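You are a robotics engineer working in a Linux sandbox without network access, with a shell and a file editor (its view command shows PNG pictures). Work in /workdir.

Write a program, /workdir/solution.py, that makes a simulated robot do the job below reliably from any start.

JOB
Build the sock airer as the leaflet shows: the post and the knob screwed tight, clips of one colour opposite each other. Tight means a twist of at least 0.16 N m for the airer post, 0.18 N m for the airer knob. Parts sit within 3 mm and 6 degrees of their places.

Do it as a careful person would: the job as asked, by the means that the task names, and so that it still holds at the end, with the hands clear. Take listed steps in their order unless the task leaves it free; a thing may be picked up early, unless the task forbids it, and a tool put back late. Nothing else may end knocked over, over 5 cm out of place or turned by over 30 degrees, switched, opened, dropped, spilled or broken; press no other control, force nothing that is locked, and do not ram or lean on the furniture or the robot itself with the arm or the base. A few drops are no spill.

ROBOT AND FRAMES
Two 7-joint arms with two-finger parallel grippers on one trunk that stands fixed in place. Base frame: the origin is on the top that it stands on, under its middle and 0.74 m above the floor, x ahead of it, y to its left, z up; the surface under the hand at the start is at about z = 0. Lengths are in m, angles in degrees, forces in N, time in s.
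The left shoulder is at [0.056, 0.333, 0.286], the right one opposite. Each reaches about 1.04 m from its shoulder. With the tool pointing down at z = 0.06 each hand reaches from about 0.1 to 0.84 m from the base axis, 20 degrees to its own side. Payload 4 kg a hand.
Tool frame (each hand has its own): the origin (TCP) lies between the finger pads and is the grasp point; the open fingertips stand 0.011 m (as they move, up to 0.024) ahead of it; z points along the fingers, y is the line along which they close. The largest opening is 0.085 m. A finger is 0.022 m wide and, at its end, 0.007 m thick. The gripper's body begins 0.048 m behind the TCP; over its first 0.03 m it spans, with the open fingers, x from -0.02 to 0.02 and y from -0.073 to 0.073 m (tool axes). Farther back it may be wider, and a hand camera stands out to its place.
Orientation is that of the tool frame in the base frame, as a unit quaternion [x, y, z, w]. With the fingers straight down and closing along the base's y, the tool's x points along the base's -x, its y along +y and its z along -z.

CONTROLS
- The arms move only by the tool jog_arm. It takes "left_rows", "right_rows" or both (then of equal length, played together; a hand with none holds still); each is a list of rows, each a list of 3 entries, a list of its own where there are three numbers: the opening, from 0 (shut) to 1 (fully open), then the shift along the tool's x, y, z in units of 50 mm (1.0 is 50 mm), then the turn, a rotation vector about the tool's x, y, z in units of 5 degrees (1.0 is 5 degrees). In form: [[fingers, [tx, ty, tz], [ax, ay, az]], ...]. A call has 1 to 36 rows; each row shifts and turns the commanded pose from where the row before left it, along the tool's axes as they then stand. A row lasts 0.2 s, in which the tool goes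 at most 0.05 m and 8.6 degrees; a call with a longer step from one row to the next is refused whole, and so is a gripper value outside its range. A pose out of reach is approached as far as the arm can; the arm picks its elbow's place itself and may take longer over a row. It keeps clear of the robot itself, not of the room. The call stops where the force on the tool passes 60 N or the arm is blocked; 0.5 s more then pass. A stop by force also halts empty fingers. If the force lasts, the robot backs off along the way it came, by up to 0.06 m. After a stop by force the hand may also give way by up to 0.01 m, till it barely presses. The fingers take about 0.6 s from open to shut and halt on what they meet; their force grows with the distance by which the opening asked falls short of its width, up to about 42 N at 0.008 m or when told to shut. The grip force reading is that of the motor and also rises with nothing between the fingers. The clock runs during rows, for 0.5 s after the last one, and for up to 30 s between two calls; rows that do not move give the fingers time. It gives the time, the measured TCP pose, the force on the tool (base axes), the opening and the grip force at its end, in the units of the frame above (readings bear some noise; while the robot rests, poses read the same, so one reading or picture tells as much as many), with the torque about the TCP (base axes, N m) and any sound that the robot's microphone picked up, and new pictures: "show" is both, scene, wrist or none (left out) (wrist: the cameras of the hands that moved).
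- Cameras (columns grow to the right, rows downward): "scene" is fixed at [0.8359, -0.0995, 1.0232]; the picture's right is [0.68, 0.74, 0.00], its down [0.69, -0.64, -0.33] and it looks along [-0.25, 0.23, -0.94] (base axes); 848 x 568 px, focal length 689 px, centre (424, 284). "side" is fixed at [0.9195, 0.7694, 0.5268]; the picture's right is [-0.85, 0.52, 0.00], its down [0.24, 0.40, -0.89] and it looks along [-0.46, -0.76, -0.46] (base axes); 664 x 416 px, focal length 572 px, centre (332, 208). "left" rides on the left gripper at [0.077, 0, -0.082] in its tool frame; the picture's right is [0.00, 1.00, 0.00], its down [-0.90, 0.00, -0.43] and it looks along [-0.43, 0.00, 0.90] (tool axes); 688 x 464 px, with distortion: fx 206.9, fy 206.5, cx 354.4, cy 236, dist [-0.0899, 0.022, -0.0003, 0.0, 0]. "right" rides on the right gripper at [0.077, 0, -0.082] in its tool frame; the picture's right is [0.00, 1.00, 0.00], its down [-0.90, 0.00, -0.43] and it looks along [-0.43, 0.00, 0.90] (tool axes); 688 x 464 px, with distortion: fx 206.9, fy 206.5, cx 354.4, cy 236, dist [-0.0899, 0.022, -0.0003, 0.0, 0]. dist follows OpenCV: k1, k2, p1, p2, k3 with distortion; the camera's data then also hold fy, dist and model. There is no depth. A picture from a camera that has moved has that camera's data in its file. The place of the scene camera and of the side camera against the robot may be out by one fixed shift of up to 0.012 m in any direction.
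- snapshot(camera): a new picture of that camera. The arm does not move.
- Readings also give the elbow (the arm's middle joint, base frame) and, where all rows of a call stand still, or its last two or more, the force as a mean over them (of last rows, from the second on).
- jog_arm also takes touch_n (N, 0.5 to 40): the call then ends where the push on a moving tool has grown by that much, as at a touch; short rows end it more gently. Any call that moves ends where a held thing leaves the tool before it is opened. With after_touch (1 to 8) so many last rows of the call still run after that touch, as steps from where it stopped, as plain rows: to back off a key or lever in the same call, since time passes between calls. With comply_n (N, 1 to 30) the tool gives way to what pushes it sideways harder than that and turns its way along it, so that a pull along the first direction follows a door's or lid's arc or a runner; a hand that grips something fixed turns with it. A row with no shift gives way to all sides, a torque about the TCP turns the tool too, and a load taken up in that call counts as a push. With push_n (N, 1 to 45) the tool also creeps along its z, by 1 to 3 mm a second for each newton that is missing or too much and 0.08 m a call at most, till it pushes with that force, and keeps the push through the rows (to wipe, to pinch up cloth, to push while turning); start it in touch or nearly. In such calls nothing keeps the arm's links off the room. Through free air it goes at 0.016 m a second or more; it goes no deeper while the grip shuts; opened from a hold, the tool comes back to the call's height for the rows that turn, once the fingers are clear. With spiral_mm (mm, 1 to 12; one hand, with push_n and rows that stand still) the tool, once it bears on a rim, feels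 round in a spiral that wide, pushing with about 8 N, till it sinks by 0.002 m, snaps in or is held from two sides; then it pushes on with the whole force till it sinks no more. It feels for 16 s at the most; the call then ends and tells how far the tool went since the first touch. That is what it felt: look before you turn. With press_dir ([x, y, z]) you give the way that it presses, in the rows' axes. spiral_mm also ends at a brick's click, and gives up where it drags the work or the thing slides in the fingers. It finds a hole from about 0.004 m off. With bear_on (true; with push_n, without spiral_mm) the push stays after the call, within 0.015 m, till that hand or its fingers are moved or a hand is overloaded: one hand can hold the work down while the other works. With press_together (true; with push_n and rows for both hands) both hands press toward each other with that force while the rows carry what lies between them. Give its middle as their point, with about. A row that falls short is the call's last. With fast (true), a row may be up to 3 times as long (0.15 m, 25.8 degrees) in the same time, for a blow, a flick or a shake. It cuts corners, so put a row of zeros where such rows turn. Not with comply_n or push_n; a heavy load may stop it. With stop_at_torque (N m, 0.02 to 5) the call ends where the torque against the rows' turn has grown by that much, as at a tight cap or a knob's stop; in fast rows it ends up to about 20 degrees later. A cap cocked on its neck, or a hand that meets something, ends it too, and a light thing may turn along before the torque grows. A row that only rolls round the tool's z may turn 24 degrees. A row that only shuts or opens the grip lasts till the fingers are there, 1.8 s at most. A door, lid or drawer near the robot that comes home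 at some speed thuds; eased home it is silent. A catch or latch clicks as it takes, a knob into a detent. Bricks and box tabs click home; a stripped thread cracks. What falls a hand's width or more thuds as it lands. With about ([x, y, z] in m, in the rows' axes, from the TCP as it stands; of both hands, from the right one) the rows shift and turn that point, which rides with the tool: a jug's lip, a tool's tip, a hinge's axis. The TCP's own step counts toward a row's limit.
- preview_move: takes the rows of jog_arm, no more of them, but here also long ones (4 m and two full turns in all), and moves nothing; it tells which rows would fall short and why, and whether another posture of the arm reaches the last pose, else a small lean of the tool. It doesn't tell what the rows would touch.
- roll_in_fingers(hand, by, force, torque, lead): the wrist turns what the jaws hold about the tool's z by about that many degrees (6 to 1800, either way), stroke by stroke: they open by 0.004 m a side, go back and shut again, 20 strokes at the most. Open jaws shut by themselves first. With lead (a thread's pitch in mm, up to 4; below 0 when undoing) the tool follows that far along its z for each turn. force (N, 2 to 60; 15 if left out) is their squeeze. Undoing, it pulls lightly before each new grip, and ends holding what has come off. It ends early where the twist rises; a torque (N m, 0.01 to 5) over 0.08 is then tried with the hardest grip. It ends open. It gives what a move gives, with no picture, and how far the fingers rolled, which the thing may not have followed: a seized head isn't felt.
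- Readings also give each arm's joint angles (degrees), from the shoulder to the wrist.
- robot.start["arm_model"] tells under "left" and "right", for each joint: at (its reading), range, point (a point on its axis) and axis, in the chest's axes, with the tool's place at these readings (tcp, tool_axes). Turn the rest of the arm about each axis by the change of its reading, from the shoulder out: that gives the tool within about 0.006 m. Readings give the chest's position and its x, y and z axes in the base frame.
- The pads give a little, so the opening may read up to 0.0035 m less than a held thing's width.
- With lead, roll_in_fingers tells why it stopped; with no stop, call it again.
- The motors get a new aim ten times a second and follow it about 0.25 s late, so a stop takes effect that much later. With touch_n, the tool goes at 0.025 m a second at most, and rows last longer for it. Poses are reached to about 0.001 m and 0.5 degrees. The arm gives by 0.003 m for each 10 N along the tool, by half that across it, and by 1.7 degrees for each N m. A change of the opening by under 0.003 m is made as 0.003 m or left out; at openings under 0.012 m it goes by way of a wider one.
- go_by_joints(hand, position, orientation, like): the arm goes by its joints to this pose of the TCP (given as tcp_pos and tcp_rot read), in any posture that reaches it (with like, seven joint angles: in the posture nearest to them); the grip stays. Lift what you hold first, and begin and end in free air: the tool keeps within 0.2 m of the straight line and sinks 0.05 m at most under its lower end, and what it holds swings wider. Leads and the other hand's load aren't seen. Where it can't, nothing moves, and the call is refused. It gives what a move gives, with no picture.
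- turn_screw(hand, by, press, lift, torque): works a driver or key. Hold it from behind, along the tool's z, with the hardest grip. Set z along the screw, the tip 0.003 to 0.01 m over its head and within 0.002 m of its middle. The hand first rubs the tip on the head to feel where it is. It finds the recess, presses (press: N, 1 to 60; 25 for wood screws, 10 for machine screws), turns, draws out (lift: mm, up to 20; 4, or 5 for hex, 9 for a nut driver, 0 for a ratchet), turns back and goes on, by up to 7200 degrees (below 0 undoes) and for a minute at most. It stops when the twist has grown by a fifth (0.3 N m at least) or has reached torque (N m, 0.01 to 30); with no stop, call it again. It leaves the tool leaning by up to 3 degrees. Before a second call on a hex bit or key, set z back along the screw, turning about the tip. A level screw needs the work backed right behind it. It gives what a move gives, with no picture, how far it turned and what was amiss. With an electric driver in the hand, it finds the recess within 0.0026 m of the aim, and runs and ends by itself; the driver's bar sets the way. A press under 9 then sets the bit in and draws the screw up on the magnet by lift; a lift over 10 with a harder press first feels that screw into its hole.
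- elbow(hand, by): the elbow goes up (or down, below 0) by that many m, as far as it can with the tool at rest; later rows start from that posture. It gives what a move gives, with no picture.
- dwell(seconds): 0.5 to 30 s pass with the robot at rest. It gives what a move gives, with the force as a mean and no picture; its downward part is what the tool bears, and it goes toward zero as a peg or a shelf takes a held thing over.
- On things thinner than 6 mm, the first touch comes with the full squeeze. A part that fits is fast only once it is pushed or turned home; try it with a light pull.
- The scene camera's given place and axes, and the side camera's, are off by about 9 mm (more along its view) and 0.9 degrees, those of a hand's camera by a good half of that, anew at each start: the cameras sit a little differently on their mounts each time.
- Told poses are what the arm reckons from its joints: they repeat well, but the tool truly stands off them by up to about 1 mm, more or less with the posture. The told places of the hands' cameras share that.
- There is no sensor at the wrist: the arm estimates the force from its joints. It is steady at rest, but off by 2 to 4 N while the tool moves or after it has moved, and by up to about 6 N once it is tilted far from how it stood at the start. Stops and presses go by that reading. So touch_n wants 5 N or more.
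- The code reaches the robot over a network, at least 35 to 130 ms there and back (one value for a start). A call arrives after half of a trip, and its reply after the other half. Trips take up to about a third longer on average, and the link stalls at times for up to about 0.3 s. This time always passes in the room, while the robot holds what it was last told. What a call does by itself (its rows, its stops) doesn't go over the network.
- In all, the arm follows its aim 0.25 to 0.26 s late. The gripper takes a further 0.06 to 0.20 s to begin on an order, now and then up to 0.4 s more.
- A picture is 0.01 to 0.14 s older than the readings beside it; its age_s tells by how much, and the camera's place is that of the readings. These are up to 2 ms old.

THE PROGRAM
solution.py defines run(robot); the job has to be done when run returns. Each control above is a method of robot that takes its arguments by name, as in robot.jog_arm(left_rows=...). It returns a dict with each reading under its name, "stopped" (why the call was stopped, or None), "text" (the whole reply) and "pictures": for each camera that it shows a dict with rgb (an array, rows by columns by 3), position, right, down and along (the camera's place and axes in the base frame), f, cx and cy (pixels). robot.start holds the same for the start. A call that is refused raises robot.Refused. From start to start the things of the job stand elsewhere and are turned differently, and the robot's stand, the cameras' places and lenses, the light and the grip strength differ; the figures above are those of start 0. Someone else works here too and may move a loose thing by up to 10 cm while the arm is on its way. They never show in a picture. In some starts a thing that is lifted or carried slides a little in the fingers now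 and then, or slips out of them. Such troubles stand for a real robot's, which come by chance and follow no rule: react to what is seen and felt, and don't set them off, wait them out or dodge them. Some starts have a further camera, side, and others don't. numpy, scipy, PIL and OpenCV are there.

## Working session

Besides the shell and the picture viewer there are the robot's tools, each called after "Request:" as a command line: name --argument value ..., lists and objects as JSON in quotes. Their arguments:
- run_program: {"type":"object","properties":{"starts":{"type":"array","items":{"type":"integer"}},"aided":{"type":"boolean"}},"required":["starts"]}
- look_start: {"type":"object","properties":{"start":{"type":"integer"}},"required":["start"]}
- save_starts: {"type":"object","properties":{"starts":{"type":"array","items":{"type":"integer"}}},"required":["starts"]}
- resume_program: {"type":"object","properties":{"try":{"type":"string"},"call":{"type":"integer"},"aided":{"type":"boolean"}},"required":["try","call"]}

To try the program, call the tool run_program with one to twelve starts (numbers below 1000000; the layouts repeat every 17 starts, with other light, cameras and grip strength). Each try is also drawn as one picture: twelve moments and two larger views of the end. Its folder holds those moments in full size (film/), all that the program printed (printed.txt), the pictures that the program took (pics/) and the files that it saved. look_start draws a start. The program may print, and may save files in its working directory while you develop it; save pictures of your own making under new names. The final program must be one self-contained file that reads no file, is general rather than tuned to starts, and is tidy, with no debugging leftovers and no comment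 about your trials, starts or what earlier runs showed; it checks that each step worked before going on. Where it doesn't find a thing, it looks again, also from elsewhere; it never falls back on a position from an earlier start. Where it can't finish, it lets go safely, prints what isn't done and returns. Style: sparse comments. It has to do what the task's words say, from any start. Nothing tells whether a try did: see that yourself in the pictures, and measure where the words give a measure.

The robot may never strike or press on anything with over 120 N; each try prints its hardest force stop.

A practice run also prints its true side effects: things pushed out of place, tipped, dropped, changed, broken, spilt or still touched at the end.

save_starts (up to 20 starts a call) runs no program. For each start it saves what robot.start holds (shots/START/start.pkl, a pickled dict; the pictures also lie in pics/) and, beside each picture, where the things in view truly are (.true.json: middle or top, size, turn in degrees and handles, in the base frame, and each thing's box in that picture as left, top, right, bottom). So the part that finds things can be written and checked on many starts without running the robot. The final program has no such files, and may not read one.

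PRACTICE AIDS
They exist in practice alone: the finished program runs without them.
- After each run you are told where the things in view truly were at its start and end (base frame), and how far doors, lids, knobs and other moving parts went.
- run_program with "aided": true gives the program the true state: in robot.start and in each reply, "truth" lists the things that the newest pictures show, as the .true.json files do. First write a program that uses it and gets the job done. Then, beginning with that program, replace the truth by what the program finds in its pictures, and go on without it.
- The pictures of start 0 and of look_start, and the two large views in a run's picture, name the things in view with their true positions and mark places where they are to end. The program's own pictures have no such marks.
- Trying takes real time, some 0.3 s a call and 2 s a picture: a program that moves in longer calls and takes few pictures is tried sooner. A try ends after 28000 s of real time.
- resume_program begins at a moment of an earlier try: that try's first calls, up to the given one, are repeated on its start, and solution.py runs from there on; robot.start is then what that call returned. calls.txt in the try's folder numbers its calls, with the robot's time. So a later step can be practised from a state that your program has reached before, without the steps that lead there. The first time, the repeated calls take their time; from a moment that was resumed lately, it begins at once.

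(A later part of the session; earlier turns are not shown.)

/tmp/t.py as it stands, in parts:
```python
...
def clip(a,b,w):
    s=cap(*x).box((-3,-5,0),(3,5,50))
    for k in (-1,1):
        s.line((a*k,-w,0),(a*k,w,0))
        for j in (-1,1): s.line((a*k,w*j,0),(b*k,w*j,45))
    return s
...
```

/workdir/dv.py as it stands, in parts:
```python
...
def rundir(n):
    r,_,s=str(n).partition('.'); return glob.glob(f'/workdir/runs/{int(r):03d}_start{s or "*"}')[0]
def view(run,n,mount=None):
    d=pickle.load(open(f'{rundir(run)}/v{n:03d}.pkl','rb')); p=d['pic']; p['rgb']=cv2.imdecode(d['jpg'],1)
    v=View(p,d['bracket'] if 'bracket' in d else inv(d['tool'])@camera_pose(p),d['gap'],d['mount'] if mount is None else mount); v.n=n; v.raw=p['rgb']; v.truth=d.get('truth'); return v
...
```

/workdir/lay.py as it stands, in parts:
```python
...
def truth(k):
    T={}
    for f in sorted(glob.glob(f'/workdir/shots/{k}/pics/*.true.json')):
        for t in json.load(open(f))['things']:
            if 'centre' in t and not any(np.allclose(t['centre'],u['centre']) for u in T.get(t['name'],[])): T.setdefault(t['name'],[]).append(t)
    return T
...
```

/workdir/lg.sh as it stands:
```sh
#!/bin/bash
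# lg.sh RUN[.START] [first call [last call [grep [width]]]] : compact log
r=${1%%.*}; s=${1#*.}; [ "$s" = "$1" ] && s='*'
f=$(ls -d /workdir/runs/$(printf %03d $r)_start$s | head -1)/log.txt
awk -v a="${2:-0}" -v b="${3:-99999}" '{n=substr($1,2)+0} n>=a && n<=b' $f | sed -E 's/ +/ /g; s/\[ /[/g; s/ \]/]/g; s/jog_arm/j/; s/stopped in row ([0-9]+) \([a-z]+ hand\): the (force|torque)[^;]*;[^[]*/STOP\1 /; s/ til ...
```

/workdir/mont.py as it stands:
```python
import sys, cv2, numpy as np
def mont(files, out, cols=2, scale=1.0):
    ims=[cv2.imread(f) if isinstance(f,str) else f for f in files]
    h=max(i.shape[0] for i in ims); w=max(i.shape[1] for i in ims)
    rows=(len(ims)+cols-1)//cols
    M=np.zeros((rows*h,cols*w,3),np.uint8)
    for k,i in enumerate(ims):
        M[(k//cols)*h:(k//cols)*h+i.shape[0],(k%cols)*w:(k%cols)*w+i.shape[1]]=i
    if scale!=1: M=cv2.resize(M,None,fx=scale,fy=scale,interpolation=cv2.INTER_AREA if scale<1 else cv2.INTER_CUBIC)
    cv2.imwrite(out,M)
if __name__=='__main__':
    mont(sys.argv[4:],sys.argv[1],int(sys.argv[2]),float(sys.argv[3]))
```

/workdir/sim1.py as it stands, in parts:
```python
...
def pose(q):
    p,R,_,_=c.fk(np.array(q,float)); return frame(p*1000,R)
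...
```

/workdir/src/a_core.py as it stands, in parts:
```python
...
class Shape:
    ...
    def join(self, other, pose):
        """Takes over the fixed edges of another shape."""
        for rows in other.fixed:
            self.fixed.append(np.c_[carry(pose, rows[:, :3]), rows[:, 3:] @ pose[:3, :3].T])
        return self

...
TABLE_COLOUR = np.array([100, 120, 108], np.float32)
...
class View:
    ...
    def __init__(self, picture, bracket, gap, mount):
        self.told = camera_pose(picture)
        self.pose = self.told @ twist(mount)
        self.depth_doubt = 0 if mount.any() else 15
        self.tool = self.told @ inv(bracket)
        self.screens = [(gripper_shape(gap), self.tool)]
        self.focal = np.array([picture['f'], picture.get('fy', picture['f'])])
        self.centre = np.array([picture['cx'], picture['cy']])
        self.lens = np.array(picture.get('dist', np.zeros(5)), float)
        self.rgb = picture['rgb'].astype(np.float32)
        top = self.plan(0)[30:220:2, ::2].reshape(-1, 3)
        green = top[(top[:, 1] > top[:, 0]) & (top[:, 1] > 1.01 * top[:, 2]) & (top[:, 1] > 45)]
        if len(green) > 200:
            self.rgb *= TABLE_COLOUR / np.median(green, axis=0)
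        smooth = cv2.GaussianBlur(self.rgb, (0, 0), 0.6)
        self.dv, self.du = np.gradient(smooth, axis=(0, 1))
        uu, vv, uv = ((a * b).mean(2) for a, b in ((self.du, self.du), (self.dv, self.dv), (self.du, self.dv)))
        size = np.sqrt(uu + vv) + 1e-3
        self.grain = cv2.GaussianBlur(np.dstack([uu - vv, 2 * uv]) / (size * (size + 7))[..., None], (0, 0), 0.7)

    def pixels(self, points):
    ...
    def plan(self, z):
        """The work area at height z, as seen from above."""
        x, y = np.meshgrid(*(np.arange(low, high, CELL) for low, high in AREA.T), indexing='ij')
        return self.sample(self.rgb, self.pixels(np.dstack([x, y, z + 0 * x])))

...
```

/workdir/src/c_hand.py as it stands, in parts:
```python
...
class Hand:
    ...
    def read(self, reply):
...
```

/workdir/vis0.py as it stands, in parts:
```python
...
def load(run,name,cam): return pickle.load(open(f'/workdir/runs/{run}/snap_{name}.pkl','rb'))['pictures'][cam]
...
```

```bash
cd /workdir; cat dv.py; echo ------; cat kin.py; echo ------; cat t_bal.py; echo -----; cat sim1.py; echo ----; cat tru.py; echo ----; cat lay.py; ls runs | tail -20
```

```text
import sys,pickle,glob,json,time
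for _f in sorted(glob.glob('/workdir/src/[a-z]_*.py')): exec(compile(open(_f).read(),_f,'exec'))
from mont import mont
CROSS=cross_of(ARM_SEATS)
np.set_printoptions(precision=2,suppress=True,linewidth=200)
def snap(run,name,cam,mount=np.zeros(6)):
    r=pickle.load(open(f'/workdir/runs/{run}/snap_{name}.pkl','rb'))
    tool=frame(1000*np.array(r[cam+'_tcp_pos']),Rotation.from_quat(r[cam+'_tcp_rot']).as_matrix())
    return View(r['pictures'][cam],inv(tool)@camera_pose(r['pictures'][cam]),1000*r[cam+'_width'],mount)
def overlay(v,items,size=440,pad=12,among=()):
    P=np.concatenate([v.pixels(v.edges(s,p,among)[0]) for s,p in items]+[np.zeros((0,2))])
    if not len(P): P=np.array([[0,0],[680,460.]])
    c=(P.min(0)+P.max(0))/2; h=(P.max(0)-P.min(0)).max()/2+pad; k=size/(2*h)
    M=np.array([[k,0,size/2-k*c[0]],[0,k,size/2-k*c[1]]])
    im=np.clip(cv2.warpAffine(v.rgb,M,(size,size),flags=cv2.INTER_CUBIC),0,255).astype(np.uint8)[:,:,::-1].copy()
    for p in P@M[:,:2].T+M[:,2]: cv2.circle(im,(int(p[0]*16),int(p[1]*16)),16,(0,0,255),-1,cv2.LINE_AA,4)
    return im
def merit(shape,pose,V,among=()):
    t=n=0
    for v in V:
        P,N=v.edges(shape,pose,among)
        if not len(P): continue
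        f,w,_=v.trace(P,N,1.5); m=((v.pixels(P)-f)*N).sum(1); t+=(w*np.exp(-(m/.5)**2)).sum(); n+=len(P)
    return t/n
def tune(make,x,items,sigma,steps=(1,.5,.25,.12)):
    x=np.array(x,float); items=[list(i) for i in items]
    def f(x):
        s=make(*x); return np.mean([merit(s,fit(s,p,V,sigma)[0] if refit else p,V) for p,V in items])
    for st in steps:
        for rep in range(2):
            for i in items: i[0]=fit(make(*x),i[0],i[1],sigma)[0]
            refit=False; b=f(x)
            for k in range(len(x)):
                for d in(st,-st):
                    for _ in range(3):
                        y=x.copy(); y[k]+=d; c=f(y)
                        if c>b: x,b=y,c
                        else: break
        print(st,x,round(b,3))
    return x,[i[0] for i in items]
def rundir(n):
    r,_,s=str(n).partition('.'); return glob.glob(f'/workdir/runs/{int(r):03d}_start{s or "*"}')[0]
def view(run,n,mount=None):
    d=pickle.load(open(f'{rundir(run)}/v{n:03d}.pkl','rb')); p=d['pic']; p['rgb']=cv2.imdecode(d['jpg'],1)
    v=View(p,d['bracket'] if 'bracket' in d else inv(d['tool'])@camera_pose(p),d['gap'],d['mount'] if mount is None else mount); v.n=n; v.raw=p['rgb']; v.truth=d.get('truth'); return v
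def fits(run): return pickle.load(open(f'{rundir(run)}/fits.pkl','rb'))
def show(run,ns,cols=3,size=440,out='view/a.png',pad=25):
    F=fits(run); ims=[]
    for n in ns:
        v=view(run,abs(n)); L={}
        for name,vs,p,s,_ in F:
            if abs(n) in vs and (name not in L or s>=L[name][1]-.06): L[name]=(p,s)
        im=overlay(v,[(globals()[k],p) for k,(p,s) in L.items()] if n>0 else [],size,pad)
        cv2.putText(im,f'{abs(n)} '+' '.join(f'{k} {s:.2f}' for k,(p,s) in L.items()),(4,16),0,.5,(0,255,255),1); ims.append(im)
    mont(ims,out,cols)
if __name__=='__main__': show(sys.argv[1],[int(a) for a in sys.argv[2:]])
------
import numpy as np
from scipy.spatial.transform import Rotation as Rot
A=np.array
class Chain:
    def __init__(s,m,chest):
        s.at=A(m['at']); s.pt=A(m['point'])+chest; s.ax=A(m['axis']); s.ax/=np.linalg.norm(s.ax,axis=1)[:,None]
        s.lim=A(m['range']); s.tcp=A(m['tcp'])+chest; s.R=A(m['tool_axes']).T
    def fk(s,q):
        R=np.eye(3); t=np.zeros(3); P=[];X=[]
        Rs=Rot.from_rotvec(s.ax*np.radians(q-s.at)[:,None]).as_matrix()
        for i in range(7):
            P.append(R@s.pt[i]+t); X.append(R@s.ax[i])
            t=t+R@(s.pt[i]-Rs[i]@s.pt[i]); R=R@Rs[i]
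        return R@s.tcp+t,R@s.R,A(P),A(X)
    def ik(s,p,R,q0,margin=6,it=60):
        q=A(q0,float); lo=s.lim[:,0]+margin; hi=s.lim[:,1]-margin
        for _ in range(it):
            c,C,P,X=s.fk(q)
            e=np.r_[p-c,0.3*Rot.from_matrix(R@C.T).as_rotvec()]
            if np.linalg.norm(e)<3e-4: return q
            J=np.r_[np.cross(X,c-P).T,0.3*X.T]
            dq=J.T@np.linalg.solve(J@J.T+1e-4*np.eye(6),e)
            free=~(((q<=lo)&(dq<0))|((q>=hi)&(dq>0)))
            J=J*free; dq=J.T@np.linalg.solve(J@J.T+1e-4*np.eye(6),e)
            q=np.clip(q+np.degrees(dq)*min(1,0.4/max(1e-9,np.abs(dq).max())),lo,hi)
        return None
------
from dv import *
def old(top):
    g=top[(top[:,1]>top[:,0])&(top[:,1]>1.01*top[:,2])&(top[:,1]>45)]; return np.median(g,axis=0)
def new(top,pc=80,w=.07):
    lit=top[top.min(1)>35]; green=np.log(lit)@(-1,2,-1)
    return np.median(lit[np.abs(green-np.percentile(green,pc))<w],axis=0)
for run in ('32.18','32.25','32.30','32.21','32.32','27'):
    R={}
    for n in range(1,98,3):
        d=pickle.load(open(f'{rundir(run)}/v{n:03d}.pkl','rb')); v=view(run,n); v.rgb=v.raw.astype(np.float32)
        top=cv2.blur(v.plan(0),(3,3))[30:220:2,::2].reshape(-1,3)
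        R.setdefault(d['side'],[]).append([np.r_[np.log(c[[0,2]]/c[1]),np.log(c[1])] for c in (old(top),new(top),new(top,70),new(top,90))])
    for k,a in R.items(): a=np.array(a); print(run,k,np.median(a[:,1],0),'| range',' '.join(str(np.ptp(a[:,i],axis=0)) for i in range(4)))
-----
from dv import *
from kin import Chain
import pickle
s=pickle.load(open('shots/3/start.pkl','rb')); c=Chain(s['arm_model']['right'],np.array(s['chest position'])); print(c.lim.T)
sh=c.pt[1]*1000
def pose(q):
    p,R,_,_=c.fk(np.array(q,float)); return frame(p*1000,R)
def track(q,goal,turn=None):
    start=pose(q); az=lambda T:bearing(T[:2,3]-sh[:2]); wr=lambda T:wrap(180+heading_of(T)-az(T))
    r0=q[6]+q[4]+wrap(wr(start)-q[6]-q[4]); turn=wr(goal)-r0+wrap(az(goal)-az(start))
    rest=untwist(inv(yaw(turn)@start)@goal)[3:]; Q=[]
    for t in np.linspace(0,1,40)[1:]:
        T=frame(start[:3,3]+t*(goal[:3,3]-start[:3,3]),(yaw(t*turn)@start@twist([0,0,0,*t*rest]))[:3,:3])
        q=c.ik(T[:3,3]/1000,T[:3,:3],q,margin=1)
        if q is None: return None
        Q.append(q)
    return np.array(Q)
for q0 in ([15,28,52,108,-51,68,-59],[-4,23,34,108,-44,61,-65],[30,25,20,100,-10,40,120],[10,30,0,90,0,80,0]):
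  for foot in ((440,0),(470,-15),(530,-95),(450,120),(530,120),(600,0),(440,-130)):
    out=[]
    for h in (-100,-85,-70,-55):
        g=pointing((*foot,100),h,65)@shift(z=-15); Q=track(np.array(q0,float),raised(ahead(g,150),200))
        Q2=None if Q is None else track(Q[-1],g)
        out.append('none' if Q2 is None else ' '.join('%4d'%v for v in Q2[-1][[1,2,3,4,5,6]]))
    print(foot,' | '.join(out))
  print()
----
# tru.py RUN.START name-regex [first last]: prints the true place of things in the saved views whenever it changes
import sys,pickle,glob,re,numpy as np
r,_,s=sys.argv[1].partition('.'); d=glob.glob(f'/workdir/runs/{int(r):03d}_start{s or "*"}')[0]; last={}
for f in sorted(glob.glob(d+'/v*.pkl')):
    n=int(f[-7:-4])
    if len(sys.argv)>3 and not int(sys.argv[3])<=n<=int(sys.argv[4]): continue
    t=pickle.load(open(f,'rb')).get('truth') or []
    if isinstance(t,dict): t=t['things']
    for x in t:
        if 'centre' in x and re.search(sys.argv[2],x['name']):
            k=(x['name'],tuple(x['centre']),x.get('yaw'))
            if k not in last: print(n,x['name'],x['centre'],x.get('yaw'),x.get('size'))
            last[k]=1
----
import json,pickle,glob,numpy as np
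from kin import *
from devlib import down
def truth(k):
    T={}
    for f in sorted(glob.glob(f'/workdir/shots/{k}/pics/*.true.json')):
        for t in json.load(open(f))['things']:
            if 'centre' in t and not any(np.allclose(t['centre'],u['centre']) for u in T.get(t['name'],[])): T.setdefault(t['name'],[]).append(t)
    return T
if __name__=='__main__':
  for k in range(17):
    s=pickle.load(open(f'shots/{k}/start.pkl','rb')); T=truth(k)
    f=A(T['airer foot'][0]['centre']); out=[]
    for h in('left','right'):
        c=Chain(s['arm_model'][h],A(s['chest position'])); P=c.fk(c.at)[2]
        sh=P[1]; out.append(np.hypot(*(f-sh)[:2]))
    L=[np.linalg.norm(P[3]-P[1]),np.linalg.norm(P[5]-P[3]),np.linalg.norm(c.tcp-P[5])]
    p=T['airer post'][0]; tr=T['airer post tray'][0]
    a=np.radians(p.get('yaw',0)); d=A([np.cos(a),np.sin(a)]); b=np.radians(tr['yaw']); M=A([[np.cos(b),-np.sin(b)],[np.sin(b),np.cos(b)]])
    rel=lambda n:np.round((A(T[n][0]['centre'][:2])-tr['centre'][:2])@M*1000).astype(int)
    print(k,np.round(s['chest position'],3),'foot',f[:2],'dL %.2f dR %.2f'%tuple(out),'tray',tr['centre'][:2],tr['size'][:2],'post',rel('airer post'),round(p.get('yaw',0)-tr['yaw']),'hub',rel('airer hub'),'disc',rel('lock disc'),'knob',rel('airer knob'),'clipy',max(t['centre'][1] for t in T['blue sock clip']))
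  print(L,sh)
023_start0
024_start0
025_start0
026_start0
027_start7
028_start7
029_start7
030_start7
031_start18
031_start20
031_start25
031_start30
032_start18
032_start19
032_start20
032_start21
032_start25
032_start28
032_start30
032_start32
```

```bash
cd /workdir; ./lg.sh 32.28 0 200 'NOTE|STEP|FAIL|go_by| j r' 200 | tail -60; python3 -c "
import pickle
s=pickle.load(open('shots/11/start.pkl','rb'))
print(s['arm_model'])
"
```

```text
[11 t16 p2] j r 2 [495. -302.3 209.8] F [-0.3, -1.6, 2.6] Tz -0.20 w 85.30 q [-7 24 -14 96 6 61 85] 
[14 t18 p3] j r 2 [495.1 -302.3 210.2] F [-0.2, -1.5, 2.6] Tz -0.22 w 85.30 q [-7 24 -14 96 6 61 85] 
[15 t20 p3] j r 4 [495.2 -301.1 99.7] F [0.2, -0.2, 1.1] Tz -0.12 w 85.30 q [-4 33 -11 105 9 43 82] 
[18 t26 p4] j r 23 [492.6 -301.8 100.] F [-0.4, -0.9, 0.2] Tz -0.12 w 85.30 q [29 36 38 107 -30 47 -61] 
[21 t29 p5] j r 4 [494.1 -302.8 210.7] F [0.9, -1.5, -0.7] Tz -0.16 w 85.30 q [34 26 44 98 -20 64 -69] 
[24 t32 p6] j r 3 [423.1 -308.5 210.1] F [0.2, -1.3, 1.9] Tz -0.18 w 85.30 q [40 17 46 111 -14 58 -72] 
[25 t33 p6] j r 3 [423.1 -308.9 155.1] F [1.4, -1.9, 1.2] Tz -0.22 w 85.30 q [37 23 45 116 -21 49 -66] 
[27 t34 p7] STEP 1 setting the post on the foot
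[28 t36 p7] j r 4 [423.3 -307.8 235.2] F [0.0, -0.7, 0.6] Tz -0.20 w 85.30 q [42 15 48 108 -12 62 -74] 
[29 t38 p7] j r 11 [467.7 38. 242.1] F [1.0, -0.6, 0.6] Tz -0.21 w 85.30 q [59 38 33 69 -20 78 -88] 
[32 t42 p8] j r 9 [509.1 -242.5 242.7] F [0.7, -0.7, 1.0] Tz -0.14 w 85.30 q [40 27 44 90 -20 71 -82] 
[33 t43 p8] j r 2 [509.5 -242.2 234.8] F [0.8, -0.1, 1.9] Tz -0.11 w 85.30 q [40 28 44 91 -20 70 -82] 
[36 t46 p9] j r 4 [465.5 -310.8 235.7] F [0.6, 0.6, 1.6] Tz -0.28 w 85.30 q [39 22 50 101 -18 66 -88] 
[37 t48 p9] j r 5 [465.3 -310.9 106.5] F [-0.5, -1.6, 1.2] Tz -0.14 w 85.30 q [32 33 42 112 -31 46 -77] 
[40 t50 p10] j r 2 [465.4 -310.8 106.8] F [-0.5, -1.5, 1.2] Tz -0.15 w 36.90 q [32 33 42 112 -31 46 -77] 
[41 t51 p10] j r 2 [465.4 -310.6 110.] F [0.7, -1.4, -0.3] Tz -0.24 w 36.90 q [32 33 43 112 -30 47 -77] 
[42 t55 p10] j r 15 [432.1 -361.8 108.7] F [-0.1, -0.3, 1.8] Tz -0.12 w 36.90 q [38 24 52 143 -106 18 -82] 
[43 t57 p10] j r 3 [432.4 -362. 59.4] F [-0.7, -1.3, 0.5] Tz 0.00 w 36.90 q [32 36 46 145 -131 28 -59] 
[44 t59 p10] j r 10 {'touch_n': 7} [432.5 -362.2 31.6] F [-0.3, -0.9, 2.3] Tz -0.02 w 36.90 q [7 36 12 145 -174 26 -16] 
[45 t60 p10] j r 2 [432.5 -362.3 31.8] F [-0.2, -1.0, 2.9] Tz 0.00 w 29.60 q [7 36 12 145 -174 26 -16] 
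[46 t62 p10] j r 5 [432.4 -362. 57.3] F [-0.2, -0.2, 0.8] Tz -0.03 w 29.60 q [9 30 15 144 -170 19 -20] 
[47 t64 p10] j r 5 [432.5 -362.3 199.9] F [-0.3, -1.0, 0.4] Tz -0.03 w 29.60 q [-2 3 0 132 -168 -20 -20] 
[48 t72 p10] j r 36 [530.8 -224. 201.1] F [0.9, -0.8, 1.2] Tz -0.02 w 29.60 q [-57 50 -84 125 -93 -27 138] 
[49 t74 p10] j r 12 [539.1 -211. 200.8] F [1.2, -1.3, 2.7] Tz 0.06 w 29.60 q [-54 90 -112 116 -97 -62 176] 
[50 t75 p10] j r 5 [539.4 -212. 200.2] F [0.8, -1.2, 1.8] Tz 0.02 w 29.60 q [-55 88 -110 116 -98 -58 136] 
[51 t78 p10] j r 15 [547.3 -199.4 200.6] F [2.4, -1.1, 1.8] Tz 0.15 w 29.60 q [-27 116 -156 103 -89 -107 176] 
[52 t79 p10] j r 5 [547.6 -200. 199.9] F [1.5, -0.8, 1.1] Tz -0.05 w 29.60 q [-39 109 -136 103 -98 -89 138] 
[53 t80 p10] j r 3 [547.4 -199.6 243.1] F [1.2, -2.5, 1.2] Tz -0.01 w 29.60 q [-38 104 -138 100 -102 -90 135] 
[54 t80 p10] NOTE TROUBLE go_by_joints was refused: it found no way there; nothing moved
[57 t85 p10] j r 18 [552.2 -189.9 243.8] F [1.9, -1.9, 2.6] Tz -0.10 w 29.60 q [-18 109 -165 90 -92 -118 176] 
[58 t87 p10] j r 5 [551.9 -191.3 243.7] F [1.6, -0.5, 1.5] Tz 0.00 w 29.60 q [-30 104 -144 89 -104 -100 139] 
[59 t90 p10] j r 19 [554.2 -186.4 243.7] F [1.6, -1.1, 1.0] Tz -0.13 w 29.60 q [-18 106 -161 84 -94 -117 175] 
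[60 t91 p10] j r 5 [554.9 -187.1 243.2] F [1.1, -2.2, 0.7] Tz -0.17 w 29.60 q [-30 100 -139 83 -108 -100 140] 
[61 t92 p10] j r 2 [554.5 -188.1 242.9] F [1.3, -1.6, 0.5] Tz 0.04 w 29.60 q [-31 99 -137 83 -109 -99 141] 
[62 t92 p10] NOTE TROUBLE go_by_joints was refused: it found no way there; nothing moved
[65 t98 p10] j r 20 [554.8 -183.7 244.3] F [0.7, -2.4, 1.5] Tz -0.21 w 29.60 q [-18 104 -157 82 -95 -117 175] 
[66 t99 p10] j r 5 [554.8 -183.9 243.8] F [1.8, -1.2, 1.9] Tz -0.04 w 29.60 q [-30 97 -135 82 -110 -100 140] 
[67 t102 p10] j r 20 [554.7 -182.6 243.9] F [1.6, -1.6, 0.1] Tz -0.06 w 29.60 q [-19 103 -156 82 -95 -118 176] 
[68 t103 p10] j r 5 [555.4 -182.4 243.8] F [1.8, -1.4, 2.6] Tz 0.03 w 29.60 q [-30 96 -134 82 -109 -100 140] 
[69 t104 p10] j r 2 [555.5 -181.6 244.1] F [1.6, -2.1, 2.1] Tz -0.05 w 29.60 q [-30 96 -134 82 -109 -100 140] 
[70 t104 p10] NOTE TROUBLE go_by_joints was refused: it found no way there; nothing moved
[73 t110 p10] j r 20 [555.3 -180.7 244.1] F [2.7, -2.2, 2.2] Tz 0.19 w 29.60 q [-18 102 -156 83 -94 -117 175] 
[74 t111 p10] j r 5 [554.9 -181.7 244.1] F [0.8, -1.7, 2.2] Tz -0.06 w 29.60 q [-30 95 -134 83 -108 -100 140] 
[75 t114 p10] j r 19 [555.2 -182. 244.2] F [1.7, -1.0, 2.3] Tz 0.00 w 29.60 q [-18 102 -156 84 -94 -117 175] 
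[76 t115 p10] j r 5 [556.1 -182.7 244.] F [2.9, -2.0, 1.3] Tz 0.11 w 29.60 q [-30 95 -135 83 -108 -100 140] 
[77 t116 p10] j r 2 [556.2 -182.5 244.8] F [2.1, -0.6, 1.0] Tz -0.01 w 29.60 q [-30 95 -135 83 -108 -100 140] 
[78 t116 p10] NOTE TROUBLE go_by_joints was refused: it found no way there; nothing moved
[81 t121 p10] j r 19 [557.5 -181.2 244.6] F [1.2, -1.8, 2.0] Tz -0.07 w 29.60 q [-18 102 -156 83 -94 -118 175] 
[82 t123 p10] j r 5 [557. -182.6 244.3] F [2.4, -2.4, 1.8] Tz -0.03 w 29.60 q [-30 95 -135 83 -108 -100 140] 
[83 t126 p10] j r 19 [557.5 -181.4 244.9] F [1.8, -1.9, 1.5] Tz 0.02 w 29.60 q [-18 102 -156 83 -93 -117 175] 
[84 t127 p10] j r 5 [558. -182.2 244.8] F [0.5, -1.1, 2.0] Tz -0.14 w 29.60 q [-30 95 -135 83 -107 -100 140] 
[85 t128 p10] j r 2 [557.8 -182.1 245.] F [0.7, -0.8, 1.9] Tz -0.09 w 29.60 q [-30 95 -135 83 -107 -100 140] 
[86 t128 p10] NOTE TROUBLE go_by_joints was refused: it found no way there; nothing moved
[89 t133 p10] j r 19 [557.6 -181.3 245.3] F [2.4, -0.4, 2.9] Tz -0.04 w 29.60 q [-18 102 -156 84 -93 -117 175] 
[90 t135 p10] j r 5 [558. -182.5 244.6] F [2.7, -0.9, 1.7] Tz 0.07 w 29.60 q [-30 96 -135 83 -107 -100 140] 
[91 t137 p10] j r 19 [558. -182. 244.6] F [-0.4, -0.4, 1.6] Tz -0.20 w 29.60 q [-18 102 -156 83 -94 -117 175] 
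[92 t139 p10] j r 5 [557.9 -182.7 244.8] F [1.5, -0.4, 1.5] Tz -0.11 w 29.60 q [-30 96 -135 83 -108 -100 140] 
[93 t140 p10] j r 2 [558.1 -182.7 245.6] F [1.1, -0.6, 1.5] Tz -0.12 w 29.60 q [-30 96 -135 83 -108 -100 140] 
[94 t140 p10] NOTE TROUBLE go_by_joints was refused: it found no way there; nothing moved
[94 t140 p10] FAIL Trouble('go_by_joints was refused: it found no way there; nothing moved') ['workdir/src/c_hand.py", line 46, in call', 'File "/workdir/dev.py", line 24, in g', 't/tools/robot_link.p
{'left': {'at': [133.85, -51.12, 80.26, 99.06, 50.13, 91.78, 123.07], 'range': [[-175.0, 175.0], [-126.0, 126.0], [-175.0, 175.0], [2.0, 145.0], [-175.0, 175.0], [-117.0, 117.0], [-175.0, 175.0]], 'point': [[0.06, 0.33, -0.1283], [0.0639, 0.3263, 0.0], [0.1819, 0.44, 0.1321], [0.2919, 0.556, 0.269], [0.4018, 0.3791, 0.2804], [0.4593, 0.2902, 0.2837], [0.4592, 0.2901, 0.1163]], 'axis': [[0.0, 0.0, -1.0], [0.7211, -0.6928, 0.0], [0.5394, 0.5614, 0.6276], [0.5506, 0.3288, -0.7673], [0.5442, -0.8384, 0.0312], [0.8388, 0.5445, -0.0003], [-0.0001, -0.0002, -1.0]], 'slides': [False, False, False, False, False, False, False], 'tcp': [0.4591, 0.2901, -0.0258], 'tool_axes': [[-1.0, 0.0015, 0.0001], [0.0015, 1.0, -0.0002], [-0.0001, -0.0002, -1.0]]}, 'right': {'at': [24.54, 11.98, -17.57, 86.18, 3.63, 82.36, 137.75], 'range': [[-175.0, 175.0], [-126.0, 126.0], [-175.0, 175.0], [2.0, 145.0], [-175.0, 175.0], [-117.0, 117.0], [-175.0, 175.0]], 'point': [[0.06, -0.33, -0.1283], [0.0622, -0.3349, 0.0], [0.1046, -0.3225, 0.2058], [0.1401, -0.2997, 0.412], [0.2888, -0.1561, 0.3849], [0.3665, -0.0854, 0.3709], [0.3665, -0.0852, 0.2034]], 'axis': [[0.0, 0.0, 1.0], [-0.4153, 0.9097, 0.0], [-0.1889, -0.0862, -0.9782], [-0.6646, 0.7446, 0.0627], [-0.734, -0.6662, 0.1322], [-0.6721, 0.7404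, -0.0001], [-0.0006, -0.0003, 1.0]], 'slides': [False, False, False, False, False, False, False], 'tcp': [0.3665, -0.0851, 0.0614], 'tool_axes': [[-1.0, 0.0004, -0.0006], [0.0004, 1.0, 0.0003], [0.0006, 0.0003, -1.0]]}}
```

```bash
cd /workdir; cp -r src src_v2
cat > t_bal.py <<'EOF'
from dv import *
def new(top,pc=80,w=.07):
    lit=top[top.min(1)>35]; green=np.log(lit)@(-1,2,-1)
    return np.median(lit[np.abs(green-np.percentile(green,pc))<w],axis=0)
def mode(top,w=.05):
    lit=top[top.min(1)>35]; L=np.log(lit); green=L@(-1,2,-1)
    # densest level among the greener half
    c=np.percentile(green,np.arange(55,96,2.5)); n=[(np.abs(green-x)<w).sum() for x in c]
    return np.median(lit[np.abs(green-c[np.argmax(n)])<w],axis=0)
for run in ('32.18','32.25','32.30','32.21','32.32','32.19','32.20','27'):
    R={}
    for n in range(1,98,2):
        try: d=pickle.load(open(f'{rundir(run)}/v{n:03d}.pkl','rb'))
        except: continue
        v=view(run,n); v.rgb=v.raw.astype(np.float32)
        top=cv2.blur(v.plan(0),(3,3))[30:220:2,::2].reshape(-1,3)
        R.setdefault(d['side'],[]).append([np.r_[np.log(c[[0,2]]/c[1]),np.log(c[1])] for c in (new(top),new(top,84),new(top,87),mode(top))])
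    for k,a in R.items(): a=np.array(a); print(run,k,np.median(a[:,1],0),'| range',' '.join(str(np.ptp(a[:,i],axis=0)) for i in range(4)))
EOF
python3 t_bal.py
```

```text
32.18 right [-0.09 -0.18  4.77] | range [0.03 0.02 0.31] [0.03 0.02 0.31] [0.03 0.02 0.31] [0.16 0.1  0.62]
32.18 left [-0.02 -0.17  4.99] | range [0.03 0.04 0.44] [0.03 0.03 0.44] [0.03 0.04 0.44] [0.19 0.05 1.38]
32.25 right [-0.08 -0.15  4.49] | range [0.01 0.01 0.2 ] [0.01 0.01 0.2 ] [0.01 0.01 0.2 ] [0.11 0.1  0.37]
32.25 left [ 0.02 -0.2   4.51] | range [0.02 0.04 0.32] [0.03 0.04 0.32] [0.02 0.04 0.33] [0.02 0.04 0.32]
32.30 right [-0.14 -0.11  4.84] | range [0.01 0.01 0.2 ] [0.01 0.01 0.2 ] [0.01 0.01 0.2 ] [0.01 0.01 0.2 ]
32.30 left [-0.09 -0.13  4.84] | range [0.02 0.01 0.22] [0.02 0.01 0.22] [0.02 0.01 0.22] [0.02 0.01 0.22]
32.21 right [-0.08 -0.14  4.94] | range [0.01 0.02 0.21] [0.01 0.02 0.21] [0.01 0.02 0.21] [0.12 0.15 0.68]
32.21 left [-0.1  -0.13  4.85] | range [0.01 0.03 0.27] [0.01 0.03 0.27] [0.01 0.03 0.27] [0.01 0.03 0.27]
32.32 right [-0.12 -0.12  4.9 ] | range [0.15 0.04 0.25] [0.05 0.01 0.19] [0.05 0.01 0.19] [0.09 0.19 0.69]
32.32 left [-0.1  -0.12  4.88] | range [0.11 0.07 1.18] [0.05 0.04 0.29] [0.04 0.04 0.29] [0.14 0.07 1.23]
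32.19 right [-0.09 -0.12  4.91] | range [0.01 0.01 0.17] [0.01 0.01 0.17] [0.01 0.01 0.17] [0.12 0.12 0.68]
32.19 left [-0.09 -0.13  4.78] | range [0.02 0.02 0.29] [0.02 0.02 0.29] [0.02 0.02 0.29] [0.02 0.02 0.29]
32.20 right [-0.05 -0.11  4.7 ] | range [0.01 0.04 0.25] [0.01 0.04 0.25] [0.01 0.04 0.25] [0.08 0.12 0.25]
32.20 left [-0.11 -0.07  4.73] | range [0.03 0.03 0.43] [0.03 0.03 0.43] [0.03 0.03 0.43] [0.16 0.13 1.21]
27 right [-0.18 -0.09  4.68] | range [0.02 0.02 0.24] [0.03 0.02 0.24] [0.02 0.02 0.24] [0.02 0.02 0.23]
27 left [-0.16 -0.1   4.64] | range [0.02 0.02 0.41] [0.02 0.02 0.41] [0.02 0.02 0.41] [0.02 0.02 0.41]
```

```bash
cd /workdir; python3 - <<'EOF'
import re
s=open('src/a_core.py').read()
old=s[s.index("        top = self.plan(0)[30:220:2"):s.index("        smooth = cv2.GaussianBlur")]
new='''        top = cv2.blur(self.plan(0), (3, 3))[30:220:2, ::2]
        lit = top[top.min(2) > 35]
        if len(lit) > 200:
            green = np.log(lit) @ (-1, 2, -1)
            self.rgb *= TABLE_COLOUR / np.median(lit[np.abs(green - np.sort(green)[int(0.85 * len(lit))]) < 0.07], axis=0)
'''
s=s.replace(old,new); open('src/a_core.py','w').write(s)
EOF
for s in 18 19 20 21 25 30 32; do echo == $s; ./lg.sh 32.$s 0 9999 'STEP 1[01] |fit KNOB' 120 | awk '/STEP 10/{f=1} f' | awk '{print $3,$4,$5,$6,$7,$8,$9,$10,$11,$12,$13,$14,$15}' | sort -s -k4,4 -k5,5nr | awk '{c[$4]++} c[$4]<=2' | head -14; python3 tru.py 32.$s 'knob' | head -3; done
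```

```text
== 18
p64] fit KNOB [64] 0.85 [609.44 -383.69 18.9] tilt 90.00 hd 146.89 d
p64] fit KNOB [64] 0.76 [592.08 -372.12 18.96] tilt 90.00 hd -27.44 d
p65] fit KNOB [65] 0.77 [610.03 -382.65 18.74] tilt 90.00 hd 148.16 d
p65] fit KNOB [65] 0.77 [610.03 -382.65 18.74] tilt 90.00 hd 148.21 d
p66] fit KNOB [66] 0.65 [516.15 -176.69 194.19] tilt 0.41 hd 109.95 d
p66] fit KNOB [66] 0.62 [516.02 -176.42 193.79] tilt 1.02 hd 109.94 d
p67] fit KNOB [67] 0.72 [462.64 -35.4 175.21] tilt 1.74 hd 110.10 d
p67] fit KNOB [67] 0.68 [462.89 -36.37 176.65] tilt 0.18 hd 110.11 d
p68] fit KNOB [68] 0.72 [462.36 -36.26 160.74] tilt 0.11 hd 109.60 d
p68] fit KNOB [68] 0.71 [462.35 -36.23 160.54] tilt 0.08 hd 109.60 d
p69] fit KNOB [69] 0.55 [462.52 -36.33 161.06] tilt 0.10 hd 109.60 d
p72] fit KNOB [72] 0.82 [462.79 -36.84 156.64] tilt 0.81 hd 1.37 d
p69] STEP 11 screwing the knob tight      
p63] STEP 10 setting the knob       
1 airer knob [0.593, -0.373, 0.019] -122.0 [0.03, 0.03, 0.039]
66 airer knob [0.516, -0.178, 0.214] -80.0 [0.03, 0.03, 0.039]
67 airer knob [0.463, -0.037, 0.196] -80.0 [0.03, 0.03, 0.039]
== 19
p63] fit KNOB [63] 0.58 [533.16 -325.69 3.97] hd 0.00 d [-1.59 -1.44
p63] fit KNOB [63] 0.53 [538.35 -330.3 18.98] tilt 90.00 hd 139.17 d
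p64] fit KNOB [64] 0.74 [533.1 -325.51 3.96] hd 0.00 d [-0.9 -2.01
p64] fit KNOB [64] 0.49 [527.37 -318.91 18.98] tilt 90.00 hd -47.96 d
p65] fit KNOB [65] 0.84 [405.16 42.01 195.03] tilt 0.47 hd 44.79 d
p65] fit KNOB [65] 0.83 [405.58 41.63 195.66] tilt 0.24 hd 44.79 d
p66] fit KNOB [66] 0.73 [459.7 -13.84 177.71] tilt 0.08 hd 44.67 d
p66] fit KNOB [66] 0.71 [459.51 -13.64 177.54] tilt 0.43 hd 44.66 d
p67] fit KNOB [67] 0.68 [459.93 -13.31 162.41] tilt 0.68 hd 44.68 d
p67] fit KNOB [67] 0.63 [459.45 -12.96 160.99] tilt 0.16 hd 44.69 d
p68] fit KNOB [68] 0.61 [459.68 -13.51 161.76] tilt 0.48 hd 44.69 d
p71] fit KNOB [71] 0.74 [459.22 -13.95 158.24] tilt 0.45 hd 6.53 d
p68] STEP 11 screwing the knob tight      
p62] STEP 10 setting the knob       
1 airer knob [0.534, -0.325, 0.023] 90.0 [0.03, 0.03, 0.039]
65 airer knob [0.406, 0.042, 0.216] 135.0 [0.03, 0.03, 0.039]
66 airer knob [0.461, -0.013, 0.198] 135.0 [0.03, 0.03, 0.039]
== 20
p65] fit KNOB [65] 0.85 [608.86 -349.99 18.98] tilt 90.00 hd 53.95 d
p65] fit KNOB [65] 0.84 [608.94 -350.05 18.98] tilt 90.00 hd 54.29 d
p66] fit KNOB [66] 0.72 [622.86 -331.33 18.98] tilt 90.00 hd -123.75 d
p66] fit KNOB [66] 0.67 [623.76 -341.63 19.02] tilt 90.00 hd 145.37 d
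p67] fit KNOB [67] 0.75 [518.98 -156.38 195.3] tilt 0.20 hd 110.01 d
p67] fit KNOB [67] 0.72 [518.86 -156. 195.09] tilt 1.20 hd 110.01 d
p68] fit KNOB [68] 0.71 [468.35 -15.84 177.98] tilt 0.31 hd 110.01 d
p68] fit KNOB [68] 0.68 [468.21 -15.31 177.47] tilt 1.38 hd 110.01 d
p69] fit KNOB [69] 0.73 [467.84 -16.7 160.94] tilt 0.29 hd 109.77 d
p69] fit KNOB [69] 0.72 [467.78 -16.53 160.68] tilt 0.10 hd 109.77 d
p70] fit KNOB [70] 0.47 [467.61 -16.41 160.79] tilt 0.31 hd 109.77 d
p73] fit KNOB [73] 0.81 [467.69 -16.1 158.6] tilt 0.06 hd 7.11 d
p70] STEP 11 screwing the knob tight      
p64] STEP 10 setting the knob       
1 airer knob [0.595, -0.35, 0.019] -124.0 [0.03, 0.03, 0.039]
11 airer knob [0.598, -0.352, 0.019] -33.0 [0.03, 0.03, 0.039]
22 airer knob [0.61, -0.348, 0.019] -32.0 [0.03, 0.03, 0.039]
== 21
p61] fit KNOB [61] 0.54 [602.62 -283.43 3.96] hd 0.00 d [-0. -0.8
p61] fit KNOB [61] 0.50 [591.67 -284.65 18.99] tilt 90.00 hd 6.61 d
p62] fit KNOB [62] 0.79 [602.6 -283.95 3.97] hd 0.00 d [-1.9 -0.95
p62] fit KNOB [62] 0.55 [596.95 -278.03 18.97] tilt 90.00 hd -46.30 d
p63] fit KNOB [63] 0.76 [462.55 52.1 192.06] tilt 0.69 hd 29.70 d
p63] fit KNOB [63] 0.73 [463.17 51.84 193.19] tilt 0.14 hd 29.69 d
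p64] fit KNOB [64] 0.76 [526.92 13.86 176.13] tilt 0.63 hd 29.73 d
p64] fit KNOB [64] 0.71 [527.4 13.52 176.95] tilt 0.41 hd 29.72 d
p65] fit KNOB [65] 0.80 [527.75 13.86 159.87] tilt 0.77 hd 30.22 d
p65] fit KNOB [65] 0.76 [528.2 13.62 160.66] tilt 0.43 hd 30.21 d
p66] fit KNOB [66] 0.67 [528.01 13.9 159.78] tilt 0.05 hd 30.21 d
p69] fit KNOB [69] 0.75 [529.09 14.59 155.02] tilt 1.41 hd 13.78 d
p66] STEP 11 screwing the knob tight      
p60] STEP 10 setting the knob       
1 airer knob [0.602, -0.285, 0.023] 94.0 [0.03, 0.03, 0.039]
11 airer knob [0.602, -0.284, 0.023] 94.0 [0.03, 0.03, 0.039]
63 airer knob [0.462, 0.051, 0.213] 123.0 [0.03, 0.03, 0.039]
== 25
p63] fit KNOB [63] 0.63 [590.94 -315.25 18.98] tilt 90.00 hd 35.22 d
p63] fit KNOB [63] 0.55 [592.74 -304.11 18.98] tilt 90.00 hd -54.30 d
p64] fit KNOB [64] 0.90 [591.64 -314.92 18.78] tilt 90.00 hd 36.14 d
p64] fit KNOB [64] 0.90 [591.64 -314.93 18.78] tilt 90.00 hd 36.18 d
p65] fit KNOB [65] 0.65 [529.88 -144.98 192.73] tilt 0.21 hd 110.13 d
p65] fit KNOB [65] 0.58 [529.79 -145.32 194.22] tilt 0.42 hd 110.13 d
p66] fit KNOB [66] 0.70 [478.14 -4.18 176.85] tilt 0.55 hd 110.13 d
p66] fit KNOB [66] 0.66 [478.09 -3.94 177.08] tilt 1.15 hd 110.13 d
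p67] fit KNOB [67] 0.66 [478.08 -4.44 160.54] tilt 0.16 hd 110.10 d
p67] fit KNOB [67] 0.65 [478.09 -4.62 160.96] tilt 0.09 hd 110.10 d
p68] fit KNOB [68] 0.44 [478.19 -4.4 160.06] tilt 0.28 hd 110.10 d
p69] fit KNOB [69] 0.56 [477.78 -4.81 160.94] tilt 0.48 hd 17.67 d
p72] fit KNOB [72] 0.71 [479.61 -4.68 156.28] tilt 1.13 hd 17.67 d
p69] STEP 11 screwing the knob tight      
1 airer knob [0.609, -0.305, 0.019] 38.0 [0.03, 0.03, 0.039]
11 airer knob [0.607, -0.303, 0.019] 126.0 [0.03, 0.03, 0.039]
65 airer knob [0.529, -0.145, 0.214] -83.0 [0.03, 0.03, 0.039]
== 30
p63] fit KNOB [63] 0.70 [562.09 1.96 15.06] tilt 90.00 hd 178.01 d
p63] fit KNOB [63] 0.63 [543.7 0.32 15.07] tilt 90.00 hd 8.32 d
p65] fit KNOB [65] 0.73 [571.56 1.76 15.05] tilt 90.00 hd 175.67 d
p65] fit KNOB [65] 0.71 [545.79 3.39 15.04] tilt 90.00 hd -6.18 d
p67] fit KNOB [67] 0.75 [559.99 -10.28 14.97] tilt 90.00 hd 177.71 d
p67] fit KNOB [67] 0.72 [560.48 0.08 15.04] tilt 90.00 hd 178.17 d
p68] fit KNOB [68] 0.60 [600.32 -428.15 3.94] hd 0.00 d [0.32 -3.4
p68] fit KNOB [68] 0.51 [604.95 -415.32 19.] tilt 90.00 hd -122.55 d
p69] fit KNOB [69] 0.56 [600.14 -428.37 3.99] hd 0.00 d [-1.36 -1.37
p69] fit KNOB [69] 0.50 [593.39 -434.09 18.99] tilt 90.00 hd 41.20 d
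p70] fit KNOB [70] 0.62 [486.1 -25.4 193.73] tilt 0.67 hd 29.94 d
p70] fit KNOB [70] 0.60 [486.55 -26.28 194.79] tilt 0.24 hd 29.94 d
p71] fit KNOB [71] 0.75 [524.29 -92.34 175.94] tilt 1.08 hd 29.92 d
p71] fit KNOB [71] 0.64 [524.81 -93.36 176.93] tilt 0.27 hd 29.93 d
1 airer knob [0.6, -0.428, 0.023] 98.0 [0.03, 0.03, 0.039]
11 airer knob [0.601, -0.428, 0.023] 98.0 [0.03, 0.03, 0.039]
70 airer knob [0.488, -0.026, 0.215] 129.0 [0.03, 0.03, 0.039]
== 32
p62] fit KNOB [62] 0.69 [534.66 -222.34 4.] hd 0.00 d [-1.59 -0.84
p62] fit KNOB [62] 0.60 [535.28 -232.13 18.95] tilt 90.00 hd 90.68 d
p63] fit KNOB [63] 0.77 [534.13 -221. 3.98] hd 0.00 d [-1.37 -1.
p63] fit KNOB [63] 0.41 [529.88 -220.67 19.03] tilt 90.00 hd -0.16 d
p64] fit KNOB [64] 0.76 [385.7 171.32 195.17] tilt 0.25 hd 29.83 d
p64] fit KNOB [64] 0.76 [385.41 171.52 194.66] tilt 0.32 hd 29.83 d
p65] fit KNOB [65] 0.80 [441.13 117.06 176.82] tilt 0.30 hd 29.79 d
p65] fit KNOB [65] 0.80 [440.96 117.19 176.48] tilt 0.44 hd 29.79 d
p66] fit KNOB [66] 0.81 [440.17 117.15 160.4] tilt 0.16 hd 30.23 d
p66] fit KNOB [66] 0.80 [440.07 117.2 160.19] tilt 0.35 hd 30.24 d
p67] fit KNOB [67] 0.61 [440.58 116.78 161.19] tilt 0.40 hd 30.24 d
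p70] fit KNOB [70] 0.66 [440.13 116.9 158.72] tilt 0.17 hd 15.05 d
p67] STEP 11 screwing the knob tight      
p61] STEP 10 setting the knob       
1 airer knob [0.534, -0.225, 0.023] 90.0 [0.03, 0.03, 0.039]
20 airer knob [0.535, -0.221, 0.023] 88.0 [0.03, 0.03, 0.039]
64 airer knob [0.386, 0.171, 0.215] 118.0 [0.03, 0.03, 0.039]
```

```bash
cd /workdir; python3 - <<'EOF'
from dv import *
v=view('32.18',2)
t=v.truth
print(type(t)); 
for x in (t['things'] if isinstance(t,dict) else t):
    if 'knob' in x['name'] or 'post' in x['name']: print(x)
from lay import truth
for k in range(17):
    T=truth(k); print(k,[(n,T[n][0]['centre'],T[n][0].get('size'),T[n][0].get('yaw')) for n in ('airer knob',)])
EOF
```

```text
<class 'list'>
{'name': 'airer post', 'centre': [0.476, -0.433, 0.019], 'size': [0.03, 0.03, 0.144], 'yaw': -20.0, 'tilt': 87, 'foot_top_z': [-0.003, 0.041]}
{'name': 'airer knob', 'centre': [0.593, -0.373, 0.019], 'size': [0.03, 0.03, 0.039], 'yaw': -122.0, 'tilt': 90, 'foot_top_z': [0.001, 0.037]}
{'name': 'airer post tray', 'centre': [0.524, -0.351, 0.009], 'size': [0.228, 0.268, 0.017], 'yaw': 88.0, 'tilt': 0, 'foot_top_z': [0.0, 0.017]}
0 [('airer knob', [0.584, -0.275, 0.023], [0.03, 0.03, 0.039], 90.0)]
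1 [('airer knob', [0.593, -0.373, 0.019], [0.03, 0.03, 0.039], -122.0)]
2 [('airer knob', [0.534, -0.325, 0.023], [0.03, 0.03, 0.039], 90.0)]
3 [('airer knob', [0.595, -0.35, 0.019], [0.03, 0.03, 0.039], -124.0)]
4 [('airer knob', [0.602, -0.285, 0.023], [0.03, 0.03, 0.039], 94.0)]
5 [('airer knob', [0.602, -0.272, 0.023], [0.03, 0.03, 0.039], 94.0)]
6 [('airer knob', [0.584, -0.275, 0.023], [0.03, 0.03, 0.039], 90.0)]
7 [('airer knob', [0.577, -0.301, 0.019], [0.03, 0.03, 0.039], 101.0)]
8 [('airer knob', [0.609, -0.305, 0.019], [0.03, 0.03, 0.039], 38.0)]
9 [('airer knob', [0.584, -0.375, 0.023], [0.03, 0.03, 0.039], 90.0)]
10 [('airer knob', [0.604, -0.279, 0.023], [0.03, 0.03, 0.039], 93.0)]
11 [('airer knob', [0.597, -0.381, 0.023], [0.03, 0.03, 0.039], 93.0)]
12 [('airer knob', [0.6, -0.211, 0.019], [0.03, 0.03, 0.039], 34.0)]
13 [('airer knob', [0.6, -0.428, 0.023], [0.03, 0.03, 0.039], 98.0)]
14 [('airer knob', [0.583, -0.439, 0.019], [0.03, 0.03, 0.039], 82.0)]
15 [('airer knob', [0.534, -0.225, 0.023], [0.03, 0.03, 0.039], 90.0)]
16 [('airer knob', [0.579, -0.212, 0.019], [0.03, 0.03, 0.039], -101.0)]
```

```bash
cd /workdir; cat > t_knob.py <<'EOF'
from dv import *
CASES=[('32.18',64,65),('32.20',65,66),('32.25',63,64),('32.19',63,64),('32.21',61,62),('32.30',68,69),('32.32',62,63)]
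def true_knob(v):
    return next((x for x in v.truth or [] if x['name']=='airer knob' and 'centre' in x),None)
def crop(v,c,r=36,size=220,img=None):
    p=v.pixels(np.array(c)); h=r*v.focal[0]/norm(np.array(c)-v.pose[:3,3]); k=size/(2*h)
    M=np.array([[k,0,size/2-k*p[0]],[0,k,size/2-k*p[1]]])
    im=v.rgb if img is None else img
    return np.clip(cv2.warpAffine(im,M,(size,size),flags=cv2.INTER_CUBIC),0,255).astype(np.uint8)[:,:,::-1].copy()
if __name__=='__main__':
    ims=[[],[],[],[]]
    for run,a,b in CASES:
        for i,n in enumerate((a,b)):
            v=view(run,n); c=1000*np.array(true_knob(v)['centre'])
            ims[2*i].append(crop(v,c))
            key=(v.rgb[...,1]+v.rgb[...,2])/2-v.rgb[...,0]
            ims[2*i+1].append(crop(v,c,img=np.dstack([key*2.5]*3)))
    mont(sum(ims,[]),'view/a.png',7)
EOF
python3 t_knob.py
```

```text
(no output)
```

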